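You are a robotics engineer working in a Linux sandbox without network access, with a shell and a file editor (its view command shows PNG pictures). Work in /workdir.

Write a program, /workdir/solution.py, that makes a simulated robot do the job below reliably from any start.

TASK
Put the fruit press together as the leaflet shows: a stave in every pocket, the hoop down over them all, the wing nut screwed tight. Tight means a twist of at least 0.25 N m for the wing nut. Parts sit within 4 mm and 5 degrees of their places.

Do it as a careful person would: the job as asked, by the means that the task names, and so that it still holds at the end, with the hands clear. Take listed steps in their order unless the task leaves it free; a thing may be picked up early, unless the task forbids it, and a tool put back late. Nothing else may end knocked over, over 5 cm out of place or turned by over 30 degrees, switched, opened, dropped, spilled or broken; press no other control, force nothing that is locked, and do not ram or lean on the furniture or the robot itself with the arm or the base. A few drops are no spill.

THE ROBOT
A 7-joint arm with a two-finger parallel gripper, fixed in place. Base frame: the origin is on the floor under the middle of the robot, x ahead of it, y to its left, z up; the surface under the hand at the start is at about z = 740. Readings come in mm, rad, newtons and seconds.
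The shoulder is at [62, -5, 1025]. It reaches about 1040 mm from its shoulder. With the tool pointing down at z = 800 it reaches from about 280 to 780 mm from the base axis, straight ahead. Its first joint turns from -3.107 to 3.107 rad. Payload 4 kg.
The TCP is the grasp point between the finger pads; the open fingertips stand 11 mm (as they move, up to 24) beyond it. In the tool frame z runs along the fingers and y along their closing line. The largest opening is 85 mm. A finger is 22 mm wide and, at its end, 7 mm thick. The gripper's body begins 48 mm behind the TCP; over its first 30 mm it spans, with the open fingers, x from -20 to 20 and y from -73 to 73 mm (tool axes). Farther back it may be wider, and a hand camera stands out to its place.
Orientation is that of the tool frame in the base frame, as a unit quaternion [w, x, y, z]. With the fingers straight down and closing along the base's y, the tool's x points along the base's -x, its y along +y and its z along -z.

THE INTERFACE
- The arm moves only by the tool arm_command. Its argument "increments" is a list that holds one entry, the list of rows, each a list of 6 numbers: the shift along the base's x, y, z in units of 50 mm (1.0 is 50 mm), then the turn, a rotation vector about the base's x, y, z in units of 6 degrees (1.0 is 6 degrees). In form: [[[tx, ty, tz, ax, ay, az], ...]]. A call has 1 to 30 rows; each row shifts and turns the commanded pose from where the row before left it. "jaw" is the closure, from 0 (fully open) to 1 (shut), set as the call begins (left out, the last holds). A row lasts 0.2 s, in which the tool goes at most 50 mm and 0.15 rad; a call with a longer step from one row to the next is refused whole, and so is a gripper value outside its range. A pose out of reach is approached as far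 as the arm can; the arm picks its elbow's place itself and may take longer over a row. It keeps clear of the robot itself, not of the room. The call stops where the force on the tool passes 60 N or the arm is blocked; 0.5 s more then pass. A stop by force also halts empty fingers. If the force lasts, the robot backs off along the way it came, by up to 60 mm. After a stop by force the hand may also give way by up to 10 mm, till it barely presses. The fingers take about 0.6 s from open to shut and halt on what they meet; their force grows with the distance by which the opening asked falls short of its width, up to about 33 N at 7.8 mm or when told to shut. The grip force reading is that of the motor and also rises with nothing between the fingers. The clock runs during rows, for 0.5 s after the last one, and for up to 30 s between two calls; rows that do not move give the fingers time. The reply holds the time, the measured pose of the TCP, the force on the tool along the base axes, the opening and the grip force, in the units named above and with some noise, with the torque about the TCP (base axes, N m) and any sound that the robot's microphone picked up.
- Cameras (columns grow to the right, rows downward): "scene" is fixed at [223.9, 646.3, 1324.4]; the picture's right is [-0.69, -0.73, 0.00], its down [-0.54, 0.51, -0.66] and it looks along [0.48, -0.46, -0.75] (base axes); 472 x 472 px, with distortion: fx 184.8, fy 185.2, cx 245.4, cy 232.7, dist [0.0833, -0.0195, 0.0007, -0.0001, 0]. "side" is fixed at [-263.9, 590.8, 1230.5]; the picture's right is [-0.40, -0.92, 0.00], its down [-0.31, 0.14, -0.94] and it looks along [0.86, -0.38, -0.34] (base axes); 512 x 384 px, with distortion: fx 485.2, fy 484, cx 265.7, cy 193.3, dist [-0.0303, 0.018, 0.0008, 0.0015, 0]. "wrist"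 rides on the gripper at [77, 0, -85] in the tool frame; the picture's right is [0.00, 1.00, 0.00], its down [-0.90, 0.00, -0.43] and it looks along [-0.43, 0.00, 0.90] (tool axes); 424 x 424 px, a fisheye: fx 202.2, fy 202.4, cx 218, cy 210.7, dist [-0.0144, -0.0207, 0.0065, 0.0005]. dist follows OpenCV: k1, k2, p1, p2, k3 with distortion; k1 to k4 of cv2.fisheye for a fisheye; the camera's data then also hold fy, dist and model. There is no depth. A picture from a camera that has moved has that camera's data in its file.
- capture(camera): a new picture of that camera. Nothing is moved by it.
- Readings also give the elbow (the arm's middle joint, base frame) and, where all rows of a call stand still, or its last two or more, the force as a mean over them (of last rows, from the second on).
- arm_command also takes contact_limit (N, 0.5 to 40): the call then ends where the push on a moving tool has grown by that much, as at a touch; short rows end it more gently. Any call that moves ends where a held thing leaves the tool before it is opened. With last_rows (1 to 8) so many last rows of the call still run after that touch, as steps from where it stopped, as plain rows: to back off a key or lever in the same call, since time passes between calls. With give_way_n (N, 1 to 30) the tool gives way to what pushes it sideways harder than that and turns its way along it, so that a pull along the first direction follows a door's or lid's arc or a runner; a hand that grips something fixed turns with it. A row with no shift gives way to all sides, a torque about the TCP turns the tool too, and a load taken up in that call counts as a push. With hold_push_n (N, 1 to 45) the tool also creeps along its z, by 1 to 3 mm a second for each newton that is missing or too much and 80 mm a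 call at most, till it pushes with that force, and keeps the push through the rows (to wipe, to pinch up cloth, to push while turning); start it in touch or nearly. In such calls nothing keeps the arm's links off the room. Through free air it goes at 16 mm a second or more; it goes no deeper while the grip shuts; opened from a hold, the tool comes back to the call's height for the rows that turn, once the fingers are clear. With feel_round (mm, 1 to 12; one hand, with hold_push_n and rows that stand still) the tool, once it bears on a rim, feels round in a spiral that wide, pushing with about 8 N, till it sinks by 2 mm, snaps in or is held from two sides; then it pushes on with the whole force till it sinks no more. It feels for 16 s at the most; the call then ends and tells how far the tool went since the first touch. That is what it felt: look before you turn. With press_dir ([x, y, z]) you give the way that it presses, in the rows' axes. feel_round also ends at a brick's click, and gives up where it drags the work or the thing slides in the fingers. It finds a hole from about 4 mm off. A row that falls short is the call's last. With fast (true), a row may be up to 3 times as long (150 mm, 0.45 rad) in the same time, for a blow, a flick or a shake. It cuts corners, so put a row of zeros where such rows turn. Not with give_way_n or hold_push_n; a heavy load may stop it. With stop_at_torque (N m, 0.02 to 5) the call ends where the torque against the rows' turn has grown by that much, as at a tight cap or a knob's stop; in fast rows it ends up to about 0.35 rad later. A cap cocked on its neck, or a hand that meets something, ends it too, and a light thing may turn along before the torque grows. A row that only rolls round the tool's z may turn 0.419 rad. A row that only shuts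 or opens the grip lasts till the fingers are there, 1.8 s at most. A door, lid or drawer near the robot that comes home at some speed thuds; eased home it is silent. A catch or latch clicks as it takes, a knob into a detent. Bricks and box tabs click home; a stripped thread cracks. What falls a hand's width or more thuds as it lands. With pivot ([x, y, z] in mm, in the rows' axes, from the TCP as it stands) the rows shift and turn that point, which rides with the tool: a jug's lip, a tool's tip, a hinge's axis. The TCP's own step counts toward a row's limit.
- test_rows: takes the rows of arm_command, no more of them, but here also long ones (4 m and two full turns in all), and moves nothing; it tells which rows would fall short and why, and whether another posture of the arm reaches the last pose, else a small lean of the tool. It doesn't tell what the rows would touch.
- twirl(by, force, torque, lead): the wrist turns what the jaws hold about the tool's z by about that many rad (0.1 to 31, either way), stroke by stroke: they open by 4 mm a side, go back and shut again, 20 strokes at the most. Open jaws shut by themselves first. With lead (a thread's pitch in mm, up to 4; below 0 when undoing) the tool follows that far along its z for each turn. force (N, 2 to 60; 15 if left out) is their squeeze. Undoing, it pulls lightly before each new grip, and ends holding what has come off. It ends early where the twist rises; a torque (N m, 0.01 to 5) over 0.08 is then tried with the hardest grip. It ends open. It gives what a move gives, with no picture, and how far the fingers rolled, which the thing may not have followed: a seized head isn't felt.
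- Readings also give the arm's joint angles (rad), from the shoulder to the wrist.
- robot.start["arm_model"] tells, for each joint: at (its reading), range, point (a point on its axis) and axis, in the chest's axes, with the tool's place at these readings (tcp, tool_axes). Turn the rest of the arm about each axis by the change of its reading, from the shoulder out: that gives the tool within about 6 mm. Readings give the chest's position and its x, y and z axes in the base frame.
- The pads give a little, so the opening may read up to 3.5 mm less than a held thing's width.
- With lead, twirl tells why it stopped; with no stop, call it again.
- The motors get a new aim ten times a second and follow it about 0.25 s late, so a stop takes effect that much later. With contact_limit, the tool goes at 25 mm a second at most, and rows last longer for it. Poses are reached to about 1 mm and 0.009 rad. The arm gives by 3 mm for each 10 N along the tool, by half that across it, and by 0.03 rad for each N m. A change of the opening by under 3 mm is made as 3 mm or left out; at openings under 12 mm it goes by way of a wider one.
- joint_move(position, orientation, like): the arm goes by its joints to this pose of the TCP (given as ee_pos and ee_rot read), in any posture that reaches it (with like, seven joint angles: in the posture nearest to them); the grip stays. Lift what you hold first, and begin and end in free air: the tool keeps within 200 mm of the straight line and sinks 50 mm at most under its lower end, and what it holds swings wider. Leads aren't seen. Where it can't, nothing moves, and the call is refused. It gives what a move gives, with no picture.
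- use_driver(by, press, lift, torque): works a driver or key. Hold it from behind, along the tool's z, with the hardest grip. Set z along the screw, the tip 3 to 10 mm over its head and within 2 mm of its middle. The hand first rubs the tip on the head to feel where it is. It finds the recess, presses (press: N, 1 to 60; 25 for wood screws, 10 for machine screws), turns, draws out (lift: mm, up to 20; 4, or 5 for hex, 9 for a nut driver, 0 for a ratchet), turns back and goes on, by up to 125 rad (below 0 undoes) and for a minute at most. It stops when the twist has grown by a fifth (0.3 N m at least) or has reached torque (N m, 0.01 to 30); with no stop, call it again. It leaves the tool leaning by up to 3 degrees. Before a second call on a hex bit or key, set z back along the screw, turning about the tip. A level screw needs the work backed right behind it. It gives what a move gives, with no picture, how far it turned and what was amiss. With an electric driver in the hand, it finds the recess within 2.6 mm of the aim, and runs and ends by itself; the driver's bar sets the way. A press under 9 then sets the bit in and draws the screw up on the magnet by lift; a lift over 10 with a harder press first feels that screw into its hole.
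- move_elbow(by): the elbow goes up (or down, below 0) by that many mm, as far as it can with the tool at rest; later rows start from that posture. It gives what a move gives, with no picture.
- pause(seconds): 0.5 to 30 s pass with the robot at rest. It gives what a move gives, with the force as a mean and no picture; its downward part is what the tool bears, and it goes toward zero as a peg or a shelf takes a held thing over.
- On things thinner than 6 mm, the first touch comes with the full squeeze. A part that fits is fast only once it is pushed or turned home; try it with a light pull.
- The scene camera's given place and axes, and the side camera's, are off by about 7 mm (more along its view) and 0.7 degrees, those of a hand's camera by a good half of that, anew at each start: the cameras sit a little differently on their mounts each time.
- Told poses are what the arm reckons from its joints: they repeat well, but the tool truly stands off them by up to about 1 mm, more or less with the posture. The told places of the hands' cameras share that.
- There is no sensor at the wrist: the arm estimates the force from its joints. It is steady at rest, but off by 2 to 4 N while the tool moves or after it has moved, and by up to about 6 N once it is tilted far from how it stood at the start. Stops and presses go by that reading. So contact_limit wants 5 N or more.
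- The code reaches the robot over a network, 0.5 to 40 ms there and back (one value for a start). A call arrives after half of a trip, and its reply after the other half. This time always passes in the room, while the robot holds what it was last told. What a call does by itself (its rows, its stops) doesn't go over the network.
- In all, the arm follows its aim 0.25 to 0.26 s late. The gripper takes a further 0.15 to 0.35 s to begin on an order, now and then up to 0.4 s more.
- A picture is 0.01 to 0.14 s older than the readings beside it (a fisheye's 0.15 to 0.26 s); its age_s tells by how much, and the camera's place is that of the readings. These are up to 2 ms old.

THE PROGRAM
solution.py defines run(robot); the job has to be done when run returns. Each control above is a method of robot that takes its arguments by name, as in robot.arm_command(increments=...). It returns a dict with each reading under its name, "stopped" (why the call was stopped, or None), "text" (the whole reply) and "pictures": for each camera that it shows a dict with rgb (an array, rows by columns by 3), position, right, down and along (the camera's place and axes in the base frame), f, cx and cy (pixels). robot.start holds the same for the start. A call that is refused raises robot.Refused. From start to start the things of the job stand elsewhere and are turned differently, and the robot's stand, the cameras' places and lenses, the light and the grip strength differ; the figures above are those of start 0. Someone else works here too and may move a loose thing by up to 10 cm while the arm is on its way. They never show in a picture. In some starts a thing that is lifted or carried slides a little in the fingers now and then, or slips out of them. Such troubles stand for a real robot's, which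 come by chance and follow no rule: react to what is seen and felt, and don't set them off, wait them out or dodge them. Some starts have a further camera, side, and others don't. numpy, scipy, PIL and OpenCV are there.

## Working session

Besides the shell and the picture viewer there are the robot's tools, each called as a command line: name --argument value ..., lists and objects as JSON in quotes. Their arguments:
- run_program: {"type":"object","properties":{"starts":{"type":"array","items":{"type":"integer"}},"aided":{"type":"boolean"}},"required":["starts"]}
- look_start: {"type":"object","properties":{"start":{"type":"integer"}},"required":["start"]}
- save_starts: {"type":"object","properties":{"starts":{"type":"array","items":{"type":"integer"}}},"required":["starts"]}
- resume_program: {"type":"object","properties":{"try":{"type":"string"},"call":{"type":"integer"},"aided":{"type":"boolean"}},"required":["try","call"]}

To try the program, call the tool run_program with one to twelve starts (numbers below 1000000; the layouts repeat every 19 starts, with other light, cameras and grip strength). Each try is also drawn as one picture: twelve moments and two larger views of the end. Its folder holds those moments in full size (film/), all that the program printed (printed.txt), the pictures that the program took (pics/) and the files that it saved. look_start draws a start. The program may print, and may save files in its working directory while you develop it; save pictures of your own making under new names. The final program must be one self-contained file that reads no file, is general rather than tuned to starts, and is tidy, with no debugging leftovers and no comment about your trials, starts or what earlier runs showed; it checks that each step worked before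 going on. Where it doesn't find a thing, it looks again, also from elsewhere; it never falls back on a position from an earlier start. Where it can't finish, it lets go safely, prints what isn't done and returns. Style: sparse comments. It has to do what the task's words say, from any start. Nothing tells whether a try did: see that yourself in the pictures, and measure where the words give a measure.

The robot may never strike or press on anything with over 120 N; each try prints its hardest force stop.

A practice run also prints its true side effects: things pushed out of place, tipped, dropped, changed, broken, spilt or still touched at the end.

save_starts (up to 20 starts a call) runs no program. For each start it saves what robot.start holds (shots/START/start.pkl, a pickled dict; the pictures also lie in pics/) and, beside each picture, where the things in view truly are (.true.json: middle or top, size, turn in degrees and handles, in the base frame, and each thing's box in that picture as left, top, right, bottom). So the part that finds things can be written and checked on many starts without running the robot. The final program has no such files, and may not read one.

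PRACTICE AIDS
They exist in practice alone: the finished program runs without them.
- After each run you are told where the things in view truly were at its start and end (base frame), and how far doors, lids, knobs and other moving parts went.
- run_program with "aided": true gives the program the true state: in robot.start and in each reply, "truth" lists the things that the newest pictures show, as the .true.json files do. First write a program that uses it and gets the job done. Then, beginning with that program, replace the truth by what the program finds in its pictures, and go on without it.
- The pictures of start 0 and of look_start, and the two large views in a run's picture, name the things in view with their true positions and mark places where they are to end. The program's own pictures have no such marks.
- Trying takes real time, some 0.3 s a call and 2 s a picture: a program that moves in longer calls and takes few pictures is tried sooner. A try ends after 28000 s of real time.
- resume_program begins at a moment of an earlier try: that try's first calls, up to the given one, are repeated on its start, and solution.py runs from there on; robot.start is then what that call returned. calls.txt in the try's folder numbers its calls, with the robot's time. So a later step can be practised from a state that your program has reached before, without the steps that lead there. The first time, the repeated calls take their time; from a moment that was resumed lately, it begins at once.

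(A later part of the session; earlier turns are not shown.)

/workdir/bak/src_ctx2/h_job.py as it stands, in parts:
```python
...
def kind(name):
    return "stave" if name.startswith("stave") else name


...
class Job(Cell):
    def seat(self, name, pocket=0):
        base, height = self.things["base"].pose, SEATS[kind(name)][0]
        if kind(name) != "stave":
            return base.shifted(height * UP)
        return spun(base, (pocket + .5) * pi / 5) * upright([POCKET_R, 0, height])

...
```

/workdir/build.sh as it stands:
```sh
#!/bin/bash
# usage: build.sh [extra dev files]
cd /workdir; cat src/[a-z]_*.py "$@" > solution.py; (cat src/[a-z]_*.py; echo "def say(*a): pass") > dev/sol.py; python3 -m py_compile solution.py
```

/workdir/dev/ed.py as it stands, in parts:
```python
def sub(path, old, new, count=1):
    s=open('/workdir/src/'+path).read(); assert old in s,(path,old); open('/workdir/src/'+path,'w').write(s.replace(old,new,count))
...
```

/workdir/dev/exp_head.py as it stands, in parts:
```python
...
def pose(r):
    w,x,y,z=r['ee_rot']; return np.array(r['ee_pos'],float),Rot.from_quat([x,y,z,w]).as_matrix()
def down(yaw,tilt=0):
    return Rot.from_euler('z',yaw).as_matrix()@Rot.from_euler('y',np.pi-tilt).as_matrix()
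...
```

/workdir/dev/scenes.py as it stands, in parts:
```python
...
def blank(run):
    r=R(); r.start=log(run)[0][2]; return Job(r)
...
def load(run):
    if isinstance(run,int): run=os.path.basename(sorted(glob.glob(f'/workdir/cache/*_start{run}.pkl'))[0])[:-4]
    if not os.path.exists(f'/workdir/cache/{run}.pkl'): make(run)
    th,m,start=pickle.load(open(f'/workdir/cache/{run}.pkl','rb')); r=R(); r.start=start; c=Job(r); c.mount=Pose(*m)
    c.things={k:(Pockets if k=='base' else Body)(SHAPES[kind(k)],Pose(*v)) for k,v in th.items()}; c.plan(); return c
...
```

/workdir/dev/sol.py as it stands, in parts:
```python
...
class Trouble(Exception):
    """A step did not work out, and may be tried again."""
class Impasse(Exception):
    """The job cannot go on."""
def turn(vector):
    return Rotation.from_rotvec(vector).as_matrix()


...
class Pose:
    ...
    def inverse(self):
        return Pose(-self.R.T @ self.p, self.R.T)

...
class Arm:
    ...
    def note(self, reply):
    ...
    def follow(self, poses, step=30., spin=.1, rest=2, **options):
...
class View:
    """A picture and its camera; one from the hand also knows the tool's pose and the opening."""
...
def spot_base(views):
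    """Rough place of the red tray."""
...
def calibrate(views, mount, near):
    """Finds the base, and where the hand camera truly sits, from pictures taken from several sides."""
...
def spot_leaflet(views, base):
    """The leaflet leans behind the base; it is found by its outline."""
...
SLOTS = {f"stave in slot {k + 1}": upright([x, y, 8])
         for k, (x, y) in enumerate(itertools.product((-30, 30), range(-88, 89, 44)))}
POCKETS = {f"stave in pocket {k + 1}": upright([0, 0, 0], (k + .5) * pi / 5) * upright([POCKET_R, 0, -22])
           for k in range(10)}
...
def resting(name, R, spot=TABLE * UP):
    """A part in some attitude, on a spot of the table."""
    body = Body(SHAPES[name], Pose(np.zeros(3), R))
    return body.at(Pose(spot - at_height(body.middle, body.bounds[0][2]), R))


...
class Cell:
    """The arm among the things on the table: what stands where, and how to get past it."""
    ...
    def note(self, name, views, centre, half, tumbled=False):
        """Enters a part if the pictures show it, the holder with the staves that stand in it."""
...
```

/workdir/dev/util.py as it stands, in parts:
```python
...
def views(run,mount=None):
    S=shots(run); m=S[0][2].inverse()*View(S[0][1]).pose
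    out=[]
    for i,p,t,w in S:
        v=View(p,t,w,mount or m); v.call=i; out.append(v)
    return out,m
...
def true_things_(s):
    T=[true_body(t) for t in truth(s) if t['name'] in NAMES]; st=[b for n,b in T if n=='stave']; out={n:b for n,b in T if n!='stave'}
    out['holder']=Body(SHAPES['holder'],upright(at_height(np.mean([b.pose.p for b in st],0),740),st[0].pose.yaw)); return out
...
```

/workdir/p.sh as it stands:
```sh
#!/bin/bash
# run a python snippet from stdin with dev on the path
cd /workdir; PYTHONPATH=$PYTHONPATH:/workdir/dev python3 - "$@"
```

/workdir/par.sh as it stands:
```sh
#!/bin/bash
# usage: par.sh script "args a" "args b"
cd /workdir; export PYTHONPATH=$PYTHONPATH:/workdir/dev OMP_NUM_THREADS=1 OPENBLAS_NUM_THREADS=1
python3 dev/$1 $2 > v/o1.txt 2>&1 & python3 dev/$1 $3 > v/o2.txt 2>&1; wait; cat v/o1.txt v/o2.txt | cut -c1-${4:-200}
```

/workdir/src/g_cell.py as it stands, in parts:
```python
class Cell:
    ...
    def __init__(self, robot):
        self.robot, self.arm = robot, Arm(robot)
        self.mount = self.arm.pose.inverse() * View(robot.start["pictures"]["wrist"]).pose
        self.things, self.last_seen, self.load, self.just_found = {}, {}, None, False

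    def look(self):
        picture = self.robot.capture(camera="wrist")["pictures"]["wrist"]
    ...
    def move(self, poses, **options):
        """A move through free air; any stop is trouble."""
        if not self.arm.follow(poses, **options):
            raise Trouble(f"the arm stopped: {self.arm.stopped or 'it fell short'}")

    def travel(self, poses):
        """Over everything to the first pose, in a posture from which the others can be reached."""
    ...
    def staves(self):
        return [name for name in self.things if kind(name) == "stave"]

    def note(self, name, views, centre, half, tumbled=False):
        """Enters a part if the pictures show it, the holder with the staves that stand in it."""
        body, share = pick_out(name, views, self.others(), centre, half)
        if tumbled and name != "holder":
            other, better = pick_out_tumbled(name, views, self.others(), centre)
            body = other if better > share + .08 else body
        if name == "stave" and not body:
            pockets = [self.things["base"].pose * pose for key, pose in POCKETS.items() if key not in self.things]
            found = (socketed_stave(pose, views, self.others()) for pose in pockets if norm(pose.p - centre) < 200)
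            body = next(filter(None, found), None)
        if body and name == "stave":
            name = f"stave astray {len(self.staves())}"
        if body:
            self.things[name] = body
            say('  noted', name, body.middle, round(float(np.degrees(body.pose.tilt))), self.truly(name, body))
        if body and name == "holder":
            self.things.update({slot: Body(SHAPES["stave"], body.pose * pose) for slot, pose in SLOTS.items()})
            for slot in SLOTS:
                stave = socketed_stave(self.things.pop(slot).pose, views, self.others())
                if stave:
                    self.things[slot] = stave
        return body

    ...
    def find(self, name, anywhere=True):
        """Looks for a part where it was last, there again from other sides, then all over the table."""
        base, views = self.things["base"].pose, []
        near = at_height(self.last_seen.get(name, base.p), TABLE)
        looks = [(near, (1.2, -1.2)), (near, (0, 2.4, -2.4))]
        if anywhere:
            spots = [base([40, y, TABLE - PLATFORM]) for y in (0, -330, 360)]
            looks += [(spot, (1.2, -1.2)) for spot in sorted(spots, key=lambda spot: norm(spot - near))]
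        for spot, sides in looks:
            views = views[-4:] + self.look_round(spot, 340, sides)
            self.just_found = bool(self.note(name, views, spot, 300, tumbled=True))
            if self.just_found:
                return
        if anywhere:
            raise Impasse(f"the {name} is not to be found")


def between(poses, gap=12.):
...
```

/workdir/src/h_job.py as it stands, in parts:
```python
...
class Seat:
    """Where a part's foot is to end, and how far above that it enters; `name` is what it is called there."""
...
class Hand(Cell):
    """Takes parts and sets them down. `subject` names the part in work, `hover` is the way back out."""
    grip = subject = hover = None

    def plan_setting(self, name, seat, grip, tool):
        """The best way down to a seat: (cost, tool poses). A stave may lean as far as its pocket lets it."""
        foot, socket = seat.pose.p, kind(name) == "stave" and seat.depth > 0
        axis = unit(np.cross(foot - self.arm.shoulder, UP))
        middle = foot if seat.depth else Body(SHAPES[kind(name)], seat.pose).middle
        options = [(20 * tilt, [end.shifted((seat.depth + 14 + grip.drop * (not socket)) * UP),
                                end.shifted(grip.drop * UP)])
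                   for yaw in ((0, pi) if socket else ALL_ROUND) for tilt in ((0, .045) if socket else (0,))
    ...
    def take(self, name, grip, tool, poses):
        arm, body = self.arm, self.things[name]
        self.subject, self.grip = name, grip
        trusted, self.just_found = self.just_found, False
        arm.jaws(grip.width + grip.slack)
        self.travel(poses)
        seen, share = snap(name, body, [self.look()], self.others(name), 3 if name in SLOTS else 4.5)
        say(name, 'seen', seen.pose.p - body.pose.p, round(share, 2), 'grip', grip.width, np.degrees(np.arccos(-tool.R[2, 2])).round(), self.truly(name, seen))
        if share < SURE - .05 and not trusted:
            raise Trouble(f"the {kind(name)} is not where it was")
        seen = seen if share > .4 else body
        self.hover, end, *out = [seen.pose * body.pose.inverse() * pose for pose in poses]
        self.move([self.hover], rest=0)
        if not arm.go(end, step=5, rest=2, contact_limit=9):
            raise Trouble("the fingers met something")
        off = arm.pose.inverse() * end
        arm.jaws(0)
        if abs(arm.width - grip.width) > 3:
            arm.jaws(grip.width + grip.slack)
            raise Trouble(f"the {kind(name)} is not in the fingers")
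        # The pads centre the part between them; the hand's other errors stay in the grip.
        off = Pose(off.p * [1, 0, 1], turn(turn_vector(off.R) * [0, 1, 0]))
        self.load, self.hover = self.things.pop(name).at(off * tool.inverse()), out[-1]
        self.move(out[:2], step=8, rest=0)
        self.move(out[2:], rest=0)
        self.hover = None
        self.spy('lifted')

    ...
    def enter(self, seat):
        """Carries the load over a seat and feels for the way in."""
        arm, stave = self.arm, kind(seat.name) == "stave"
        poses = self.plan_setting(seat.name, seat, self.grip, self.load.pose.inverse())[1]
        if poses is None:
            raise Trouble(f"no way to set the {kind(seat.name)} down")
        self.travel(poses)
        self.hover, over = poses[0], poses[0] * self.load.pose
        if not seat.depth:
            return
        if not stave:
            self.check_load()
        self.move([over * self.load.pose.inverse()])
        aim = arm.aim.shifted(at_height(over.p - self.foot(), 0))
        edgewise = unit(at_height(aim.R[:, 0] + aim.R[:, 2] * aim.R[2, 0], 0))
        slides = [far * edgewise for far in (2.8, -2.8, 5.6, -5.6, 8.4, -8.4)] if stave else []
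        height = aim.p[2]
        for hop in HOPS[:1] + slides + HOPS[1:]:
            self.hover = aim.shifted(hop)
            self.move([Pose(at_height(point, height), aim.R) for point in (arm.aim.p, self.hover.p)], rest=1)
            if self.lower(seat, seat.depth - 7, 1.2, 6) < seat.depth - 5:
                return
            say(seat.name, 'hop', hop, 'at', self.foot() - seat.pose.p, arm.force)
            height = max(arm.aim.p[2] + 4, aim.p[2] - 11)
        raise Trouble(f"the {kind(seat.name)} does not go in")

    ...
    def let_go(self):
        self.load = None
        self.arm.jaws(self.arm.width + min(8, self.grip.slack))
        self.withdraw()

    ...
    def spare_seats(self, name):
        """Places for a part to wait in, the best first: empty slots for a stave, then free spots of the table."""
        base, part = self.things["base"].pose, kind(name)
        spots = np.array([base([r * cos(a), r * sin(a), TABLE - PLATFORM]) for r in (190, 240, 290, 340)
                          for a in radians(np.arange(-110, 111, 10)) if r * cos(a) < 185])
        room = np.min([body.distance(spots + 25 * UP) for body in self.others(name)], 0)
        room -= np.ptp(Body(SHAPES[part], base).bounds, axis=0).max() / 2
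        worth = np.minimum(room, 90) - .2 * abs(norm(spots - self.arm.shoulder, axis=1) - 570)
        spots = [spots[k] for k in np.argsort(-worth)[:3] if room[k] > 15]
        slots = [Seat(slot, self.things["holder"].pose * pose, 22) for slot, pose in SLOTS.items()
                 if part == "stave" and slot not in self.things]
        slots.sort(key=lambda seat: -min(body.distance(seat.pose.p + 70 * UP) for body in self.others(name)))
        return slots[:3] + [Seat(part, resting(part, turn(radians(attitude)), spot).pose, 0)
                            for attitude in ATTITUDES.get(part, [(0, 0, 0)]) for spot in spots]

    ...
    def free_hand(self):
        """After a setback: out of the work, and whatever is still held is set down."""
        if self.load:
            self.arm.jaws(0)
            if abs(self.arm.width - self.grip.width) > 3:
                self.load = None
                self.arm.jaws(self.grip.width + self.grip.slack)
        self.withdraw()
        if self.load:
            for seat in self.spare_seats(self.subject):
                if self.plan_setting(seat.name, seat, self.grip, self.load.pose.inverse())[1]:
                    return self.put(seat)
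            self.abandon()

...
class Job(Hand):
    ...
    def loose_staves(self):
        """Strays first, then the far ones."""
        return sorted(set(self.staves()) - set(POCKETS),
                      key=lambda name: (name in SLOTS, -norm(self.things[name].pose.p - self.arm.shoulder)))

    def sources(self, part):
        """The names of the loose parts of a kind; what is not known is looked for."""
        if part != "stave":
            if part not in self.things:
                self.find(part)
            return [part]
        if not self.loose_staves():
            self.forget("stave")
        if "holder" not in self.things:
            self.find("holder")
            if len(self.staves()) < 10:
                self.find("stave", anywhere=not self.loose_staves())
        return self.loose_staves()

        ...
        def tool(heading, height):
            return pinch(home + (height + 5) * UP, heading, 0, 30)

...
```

```bash
cd /workdir; cat dev/ed.py; ./p.sh <<'E'
from ed import *
f='src/h_job.py'
sub(f,'''    """Takes parts and sets them down. `subject` names the part in work, `hover` is the way back out."""
    grip = subject = hover = None
''','''    """Takes parts and sets them down. `subject` names the part in work, `hover` is the way back out."""
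    grip = tool = subject = hover = None
''')
sub(f,'''        self.subject, self.grip = name, grip
''','''        self.subject, self.grip, self.tool = name, grip, tool
''')
sub(f,'''        self.move(out[:2], step=8, rest=0)
        self.move(out[2:], rest=0)
        self.hover = None
''','''        if not (arm.follow(out[:2], step=8, rest=0) and arm.follow(out[2:], rest=0)):
            if arm.pose.p[2] < end.p[2] + 25:
                self.let_go()
            raise Trouble(f"the {kind(name)} did not come up")
        self.hover = None
''')
sub(f,'''        poses = self.plan_setting(seat.name, seat, self.grip, self.load.pose.inverse())[1]
        if poses is None:
            raise Trouble(f"no way to set the {kind(seat.name)} down")
        self.travel(poses)
        self.hover, over = poses[0], poses[0] * self.load.pose
''','''        poses = self.plan_setting(seat.name, seat, self.grip, self.tool)[1]
        if poses is None:
            raise Trouble(f"no way to set the {kind(seat.name)} down")
        self.travel(poses)
        self.hover, over = poses[0], poses[0] * self.tool.inverse()
''')
sub(f,'''                if self.plan_setting(seat.name, seat, self.grip, self.load.pose.inverse())[1]:
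''','''                if self.plan_setting(seat.name, seat, self.grip, self.tool)[1]:
''')
sub(f,'''        return slots[:3] + [Seat(part, resting(part, turn(radians(attitude)), spot).pose, 0)
''','''        label = f"stave set aside {next(self.count)}" if part == "stave" else part
        return slots[:3] + [Seat(label, resting(part, turn(radians(attitude)), spot).pose, 0)
''')
sub(f,'''        """Strays first, then the far ones."""
        return sorted(set(self.staves()) - set(POCKETS),
                      key=lambda name: (name in SLOTS, -norm(self.things[name].pose.p - self.arm.shoulder)))
''','''        """Strays first, then the far ones; those that were set aside wait till the holder is empty."""
        return sorted(set(self.staves()) - set(POCKETS), key=lambda name: (
            "aside" in name, name in SLOTS, -norm(self.things[name].pose.p - self.arm.shoulder)))
''')
sub(f,'''            if len(self.staves()) < 10:
                self.find("stave", anywhere=not self.loose_staves())
''','''            while len(self.staves()) < 10 and self.find("stave", anywhere=not self.loose_staves()):
                pass
''')
g='src/g_cell.py'
sub(g,'''        self.things, self.last_seen, self.load, self.just_found = {}, {}, None, False
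''','''        self.things, self.last_seen, self.load, self.just_found = {}, {}, None, False
        self.count = itertools.count()
''')
sub(g,'''f"stave astray {len(self.staves())}"''','''f"stave astray {next(self.count)}"''')
sub(g,'''            if self.just_found:
                return
        if anywhere:
            raise Impasse(f"the {name} is not to be found")
''','''            if self.just_found:
                return True
        if anywhere:
            raise Impasse(f"the {name} is not to be found")
        return False
''')
E
cat v/o1.txt v/o2.txt | cut -c1-260
```

```text
def sub(path, old, new, count=1):
    s=open('/workdir/src/'+path).read(); assert old in s,(path,old); open('/workdir/src/'+path,'w').write(s.replace(old,new,count))
def span(path, a, b, new):
    s=open('/workdir/src/'+path).read(); i=s.index(a); j=s.index(b,i) if b else len(s); open('/workdir/src/'+path,'w').write(s[:i]+new+s[j:])
38 339 3 stave -> None 0.0 | true [([418.0, 353.0, 775.0], 90)] 30
38 396 3 stave -> ([487.0, 278.0, 769.0], 108) 0.79 | true [([488.0, 278.0, 769.0], 71), ([418.0, 354.0, 775.0], 90)] 31
38 493 3 stave -> ([298.0, 414.0, 783.0], 91) 0.78 | true [([298.0, 414.0, 783.0], 90), ([418.0, 354.0, 775.0], 90)] 28
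38 570 3 stave -> ([467.0, 173.0, 743.0], 88) 0.83 | true [] 26
38 629 3 stave -> None 0.0 | true [] 26
38 686 3 stave -> None 0.0 | true [] 30
38 698 7 stave -> None 0.0 | true [] 42
38 707 7 stave -> None 0.0 | true [] 41
38 716 7 stave -> ([417.0, 353.0, 772.0], 92) 0.73 | true [] 31
38 725 7 stave -> None 0.0 | true [] 31
46 161 3 stave -> ([576.0, 148.0, 790.0], 1) 0.74 | true [([577.0, 148.0, 792.0], 0), ([557.0, 135.0, 753.0], 90)] 26
46 377 3 stave -> ([554.0, 136.0, 753.0], 90) 0.94 | true [([650.0, 175.0, 755.0], 90), ([555.0, 136.0, 753.0], 90), ([599.0, 225.0, 745.0], 90), ([624.0, 163.0, 745.0], 90)] 26
46 442 3 stave -> ([552.0, 137.0, 754.0], 90) 0.88 | true [([650.0, 175.0, 755.0], 90), ([524.0, -109.0, 745.0], 90), ([555.0, 136.0, 753.0], 90), ([599.0, 225.0, 745.0], 90), ([624.0, 163.0, 745.0], 90)] 23
46 481 3 stave -> ([552.0, 136.0, 754.0], 90) 0.9 | true [([650.0, 175.0, 755.0], 90), ([555.0, 136.0, 753.0], 90), ([599.0, 225.0, 745.0], 90), ([624.0, 163.0, 745.0], 90)] 25
42 136 3 stave -> None 0.0 | true [([382.0, 485.0, 783.0], 90)] 28
42 148 7 stave -> None 0.0 | true [([382.0, 485.0, 783.0], 90)] 37
42 235 3 stave -> ([381.0, 485.0, 781.0], 92) 0.86 | true [([514.0, 348.0, 837.0], 90), ([382.0, 485.0, 783.0], 90)] 27
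42 247 7 stave -> None 0.0 | true [([514.0, 348.0, 837.0], 90), ([382.0, 485.0, 783.0], 90)] 42
42 291 3 stave -> ([381.0, 486.0, 781.0], 91) 0.79 | true [([513.0, 345.0, 837.0], 90), ([382.0, 485.0, 783.0], 90)] 26
42 303 7 stave -> ([381.0, 486.0, 781.0], 90) 0.73 | true [([513.0, 345.0, 837.0], 90), ([382.0, 485.0, 783.0], 90)] 39
42 435 3 stave -> ([318.0, 312.0, 752.0], 90) 0.79 | true [([318.0, 311.0, 753.0], 90), ([586.0, 416.0, 745.0], 90), ([382.0, 484.0, 783.0], 90)] 28
42 510 3 stave -> None 0.0 | true [] 27
42 522 7 stave -> None 0.0 | true [] 33
42 531 7 stave -> None 0.0 | true [] 35
42 540 7 stave -> ([586.0, 418.0, 743.0], 90) 0.74 | true [([586.0, 416.0, 745.0], 90), ([382.0, 484.0, 783.0], 90)] 34
42 617 3 stave -> ([381.0, 486.0, 781.0], 88) 0.8 | true [([382.0, 484.0, 783.0], 90)] 25
42 630 7 stave -> ([381.0, 486.0, 781.0], 91) 0.79 | true [([382.0, 484.0, 783.0], 90)] 39
42 674 3 stave -> ([304.0, 346.0, 752.0], 90) 0.81 | true [] 25
42 713 3 stave -> None 0.0 | true [] 25
42 725 7 stave -> None 0.0 | true [] 32
42 734 7 stave -> None 0.0 | true [] 34
42 743 7 stave -> ([381.0, 485.0, 782.0], 90) 0.75 | true [] 31
42 752 7 stave -> None 0.0 | true [] 31
53 107 3 spacer -> ([387.0, -484.0, 766.0], 1) 0.83 | true [([386.0, -485.0, 768.0], 0)] 10Traceback (most recent call last):
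  File "<stdin>", line 3, in <module>
  File "/workdir/dev/ed.py", line 2, in sub
    s=open('/workdir/src/'+path).read(); assert old in s,(path,old); open('/workdir/src/'+path,'w').write(s.replace(old,new,count))
      ~~~~^^^^^^^^^^^^^^^^^^^^^^
FileNotFoundError: [Errno 2] No such file or directory: '/workdir/src/src/h_job.py'
```

```bash
cd /workdir; ./p.sh <<'E'
from ed import *
f='h_job.py'
sub(f,'''    grip = subject = hover = None
''','''    grip = tool = subject = hover = None
''')
sub(f,'''        self.subject, self.grip = name, grip
''','''        self.subject, self.grip, self.tool = name, grip, tool
''')
sub(f,'''        self.move(out[:2], step=8, rest=0)
        self.move(out[2:], rest=0)
        self.hover = None
''','''        if not (arm.follow(out[:2], step=8, rest=0) and arm.follow(out[2:], rest=0)):
            if arm.pose.p[2] < end.p[2] + 25:
                self.let_go()
            raise Trouble(f"the {kind(name)} did not come up")
        self.hover = None
''')
sub(f,'''        poses = self.plan_setting(seat.name, seat, self.grip, self.load.pose.inverse())[1]
        if poses is None:
            raise Trouble(f"no way to set the {kind(seat.name)} down")
        self.travel(poses)
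        self.hover, over = poses[0], poses[0] * self.load.pose
''','''        poses = self.plan_setting(seat.name, seat, self.grip, self.tool)[1]
        if poses is None:
            raise Trouble(f"no way to set the {kind(seat.name)} down")
        self.travel(poses)
        self.hover, over = poses[0], poses[0] * self.tool.inverse()
''')
sub(f,'''                if self.plan_setting(seat.name, seat, self.grip, self.load.pose.inverse())[1]:
''','''                if self.plan_setting(seat.name, seat, self.grip, self.tool)[1]:
''')
sub(f,'''        return slots[:3] + [Seat(part, resting(part, turn(radians(attitude)), spot).pose, 0)
''','''        label = f"stave set aside {next(self.count)}" if part == "stave" else part
        return slots[:3] + [Seat(label, resting(part, turn(radians(attitude)), spot).pose, 0)
''')
sub(f,'''        """Strays first, then the far ones."""
        return sorted(set(self.staves()) - set(POCKETS),
                      key=lambda name: (name in SLOTS, -norm(self.things[name].pose.p - self.arm.shoulder)))
''','''        """Strays first, then the far ones; those that were set aside wait till the holder is empty."""
        return sorted(set(self.staves()) - set(POCKETS), key=lambda name: (
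            "aside" in name, name in SLOTS, -norm(self.things[name].pose.p - self.arm.shoulder)))
''')
sub(f,'''            if len(self.staves()) < 10:
                self.find("stave", anywhere=not self.loose_staves())
''','''            while len(self.staves()) < 10 and self.find("stave", anywhere=not self.loose_staves()):
                pass
''')
g='g_cell.py'
sub(g,'''        self.things, self.last_seen, self.load, self.just_found = {}, {}, None, False
''','''        self.things, self.last_seen, self.load, self.just_found = {}, {}, None, False
        self.count = itertools.count()
''')
sub(g,'''f"stave astray {len(self.staves())}"''','''f"stave astray {next(self.count)}"''')
sub(g,'''            if self.just_found:
                return
        if anywhere:
            raise Impasse(f"the {name} is not to be found")
''','''            if self.just_found:
                return True
        if anywhere:
            raise Impasse(f"the {name} is not to be found")
        return False
''')
E
cat v/o2.txt | tail -n +24| cut -c1-260; cat dev/t6.py; ls cache
```

```text
from t5 import *
import scenes
sol.say=print; Cell.truly=lambda *a:''
for s,k in ((20,2),(29,1),(17,2)):
    held,foot,V,things,tr=list(drops(f'016_start{s}'))[k]
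    c=scenes.blank(f'016_start{s}'); c.things=things; c.plan(); t0=time.time()
    print('==',s,foot,[(t['centre'],t['tilt']) for t in tr if t['tilt']>3])
    if s==29: c.forget('stave'); c.note('holder',V,foot,300)
    else: c.note('stave',V,at_height(foot,740),300,True)
    print(len(c.staves()),c.loose_staves(),round(time.time()-t0))
    seat=[x for x in c.seats.values() if x.name not in c.things and kind(x.name)=='stave'][0]
    for name in [n for n in c.loose_staves() if c.things[n].pose.tilt>.03]:
        p=c.plan_taking(name,GRIPS['stave'],seat); print(name,p and (p[0],p[2][1].R[:,2]),round(time.time()-t0))
014_start0.pkl
014_start1.pkl
014_start2.pkl
014_start3.pkl
014_start4.pkl
014_start6.pkl
015_start10.pkl
015_start11.pkl
015_start12.pkl
015_start13.pkl
015_start14.pkl
015_start15.pkl
015_start5.pkl
015_start7.pkl
015_start8.pkl
015_start9.pkl
```

```bash
cd /workdir; ./build.sh dev/spy.py dev/record.py; ls runs | tr '\n' ' '; cat > dev/t8.py <<'E'
from util import *
import sol,scenes,sys,time
def check(run):
    c=scenes.blank(run); V=views(run)[0][1:9]; told=c.mount; out=[]
    Cell.truly=lambda *a:''
    near=spot_base([View(p) for p in c.robot.start['pictures'].values()])
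    c.things['base'],c.mount=calibrate(V,told,near); b=c.things['base']
    c.things['leaflet']=spot_leaflet(V[:4],b); T=true_things_(int(run.split('start')[1]))
    last=[]
    sol.say=lambda *a: last.append(a) if 'colours' in a[0] else None
    for name in ("holder", "press plate", "hoop", "strainer", "wing nut", "spacer", "washer"):
        last.clear(); body=c.note(name,V,b.pose.p,580)
        out.append(f"{name[:6]} {'MISS' if body is None else round(norm((body.pose.p-T[name].pose.p)[:2]),1)} c{max([sorted(a[1])[-2] for a in last],default=0):.2f}")
    print(run,len(c.staves()),' | '.join(out),flush=True)
for run in sys.argv[1:]: check(run)
E
sleep 120; cat v/o2.txt | tail -n +24| cut -c1-260
```

```text
002_start0 003_start2 004_start0 004_start10 004_start14 004_start5 004_start8 004_start9 005_start0 006_start0 007_start0 008_start0 009_start0 010_start0 011_start0 012_start1 012_start2 012_start3 012_start4 012_start6 012_start7 013_start0 013_start1 013_start2 013_start3 013_start4 013_start5 013_start6 013_start7 013_start8 013_start9 014_start0 014_start1 014_start2 014_start3 014_start4 014_start6 015_start10 015_start11 015_start12 015_start13 015_start14 015_start15 015_start5 015_start7 015_start8 015_start9 016_start16 016_start17 016_start18 016_start20 016_start21 016_start24 016_start27 016_start29 017_start0 017_start1 017_start10 017_start15 017_start16 017_start17 017_start18 017_start3 018_start38 018_start40 018_start42 018_start44 018_start46 018_start49 018_start51 018_start53 53 463 7 stave -> ([510.0, -281.0, 793.0], 90) 0.81 | true [([510.0, -281.0, 795.0], 90)] 41
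```

```bash
cd /workdir; cat v/o2.txt | tail -n 8| cut -c1-200; time ./par.sh t8.py "014_start0 014_start1 014_start2 014_start3 014_start4 014_start6 015_start5 015_start7 015_start8 015_start9" "015_start10 015_start11 015_start12 015_start13 015_start14 015_start15 016_start16 016_start17 016_start18" 220
```

```text
42 734 7 stave -> None 0.0 | true [] 34
42 743 7 stave -> ([381.0, 485.0, 782.0], 90) 0.75 | true [] 31
42 752 7 stave -> None 0.0 | true [] 31
53 107 3 spacer -> ([387.0, -484.0, 766.0], 1) 0.83 | true [([386.0, -485.0, 768.0], 0)] 10
53 373 3 stave -> None 0.0 | true [] 28
53 385 7 stave -> None 0.0 | true [] 38
53 451 3 stave -> ([510.0, -282.0, 793.0], 90) 0.84 | true [([510.0, -281.0, 795.0], 90)] 27
53 463 7 stave -> ([510.0, -281.0, 793.0], 90) 0.81 | true [([510.0, -281.0, 795.0], 90)] 41
014_start0 10 holder 0.6 c0.94 | press  0.2 c1.00 | hoop 1.1 c0.97 | strain 0.1 c1.00 | wing n 0.5 c1.00 | spacer 1.1 c1.00 | washer 0.4 c1.00
014_start1 10 holder 0.7 c1.00 | press  0.3 c1.00 | hoop 1.2 c0.98 | strain 0.7 c0.98 | wing n 0.5 c1.00 | spacer 0.2 c1.00 | washer 0.6 c1.00
014_start2 10 holder 0.3 c1.00 | press  0.5 c0.99 | hoop 0.8 c0.97 | strain 1.5 c0.99 | wing n 1.0 c0.99 | spacer 0.7 c1.00 | washer 0.8 c1.00
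014_start3 10 holder 0.6 c1.00 | press  1.1 c1.00 | hoop 1.4 c0.96 | strain 1.8 c0.97 | wing n 0.7 c1.00 | spacer 1.4 c1.00 | washer 0.8 c1.00
014_start4 10 holder 0.1 c1.00 | press  0.4 c1.00 | hoop 0.6 c0.98 | strain 1.0 c0.97 | wing n 0.5 c1.00 | spacer 0.7 c0.97 | washer 1.1 c1.00
014_start6 10 holder 0.6 c1.00 | press  0.2 c1.00 | hoop 0.7 c0.98 | strain 1.3 c0.98 | wing n 0.8 c1.00 | spacer 0.4 c1.00 | washer 0.5 c1.00
015_start5 10 holder 0.8 c1.00 | press  0.5 c1.00 | hoop 2.0 c0.99 | strain 1.8 c0.94 | wing n 0.8 c0.99 | spacer 0.8 c1.00 | washer 1.0 c1.00
015_start7 10 holder 1.0 c1.00 | press  0.7 c1.00 | hoop 1.2 c0.97 | strain 1.2 c1.00 | wing n 0.4 c0.98 | spacer 0.6 c1.00 | washer 0.9 c1.00
015_start8 10 holder 0.9 c1.00 | press  0.3 c1.00 | hoop 1.1 c0.98 | strain 1.5 c0.98 | wing n 1.0 c1.00 | spacer 0.6 c1.00 | washer 0.6 c1.00
015_start9 10 holder 0.2 c1.00 | press  0.4 c1.00 | hoop 1.2 c0.95 | strain 1.4 c0.96 | wing n 0.5 c1.00 | spacer 0.7 c1.00 | washer 0.7 c1.00
015_start10 10 holder 1.2 c1.00 | press  1.7 c1.00 | hoop 0.9 c0.97 | strain 0.4 c0.99 | wing n 2.0 c1.00 | spacer 0.7 c1.00 | washer 1.6 c0.90
015_start11 10 holder 0.7 c1.00 | press  0.5 c1.00 | hoop 0.9 c0.96 | strain 0.3 c0.99 | wing n 0.6 c0.99 | spacer 1.0 c1.00 | washer 0.1 c1.00
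015_start12 10 holder 0.1 c1.00 | press  0.4 c1.00 | hoop 1.0 c0.95 | strain 1.3 c0.97 | wing n 0.2 c1.00 | spacer 1.4 c1.00 | washer 0.3 c1.00
015_start13 10 holder 0.4 c1.00 | press  0.7 c1.00 | hoop 1.6 c0.99 | strain 1.8 c0.97 | wing n 0.4 c0.99 | spacer 0.6 c1.00 | washer 0.5 c1.00
015_start14 10 holder 0.7 c1.00 | press  1.0 c0.91 | hoop 1.3 c0.98 | strain 1.4 c0.99 | wing n 0.6 c1.00 | spacer 2.4 c1.00 | washer 1.7 c1.00
015_start15 10 holder 0.6 c1.00 | press  0.5 c0.91 | hoop 1.5 c0.98 | strain 1.3 c0.96 | wing n 0.6 c0.99 | spacer 0.2 c0.93 | washer 1.0 c1.00
Traceback (most recent call last):
  File "/workdir/dev/t8.py", line 15, in <module>
    for run in sys.argv[1:]: check(run)
                             ~~~~~^^^^^
  File "/workdir/dev/t8.py", line 13, in check
    out.append(f"{name[:6]} {'MISS' if body is None else round(norm((body.pose.p-T[name].pose.p)[:2]),1)} c{max([sorted(a[1])[-2] for a in last],default=0):.2f}")
                                                                                 ~^^^^^^
KeyError: 'washer'
real	6m12.180s
user	10m8.997s
sys	0m10.023s
```

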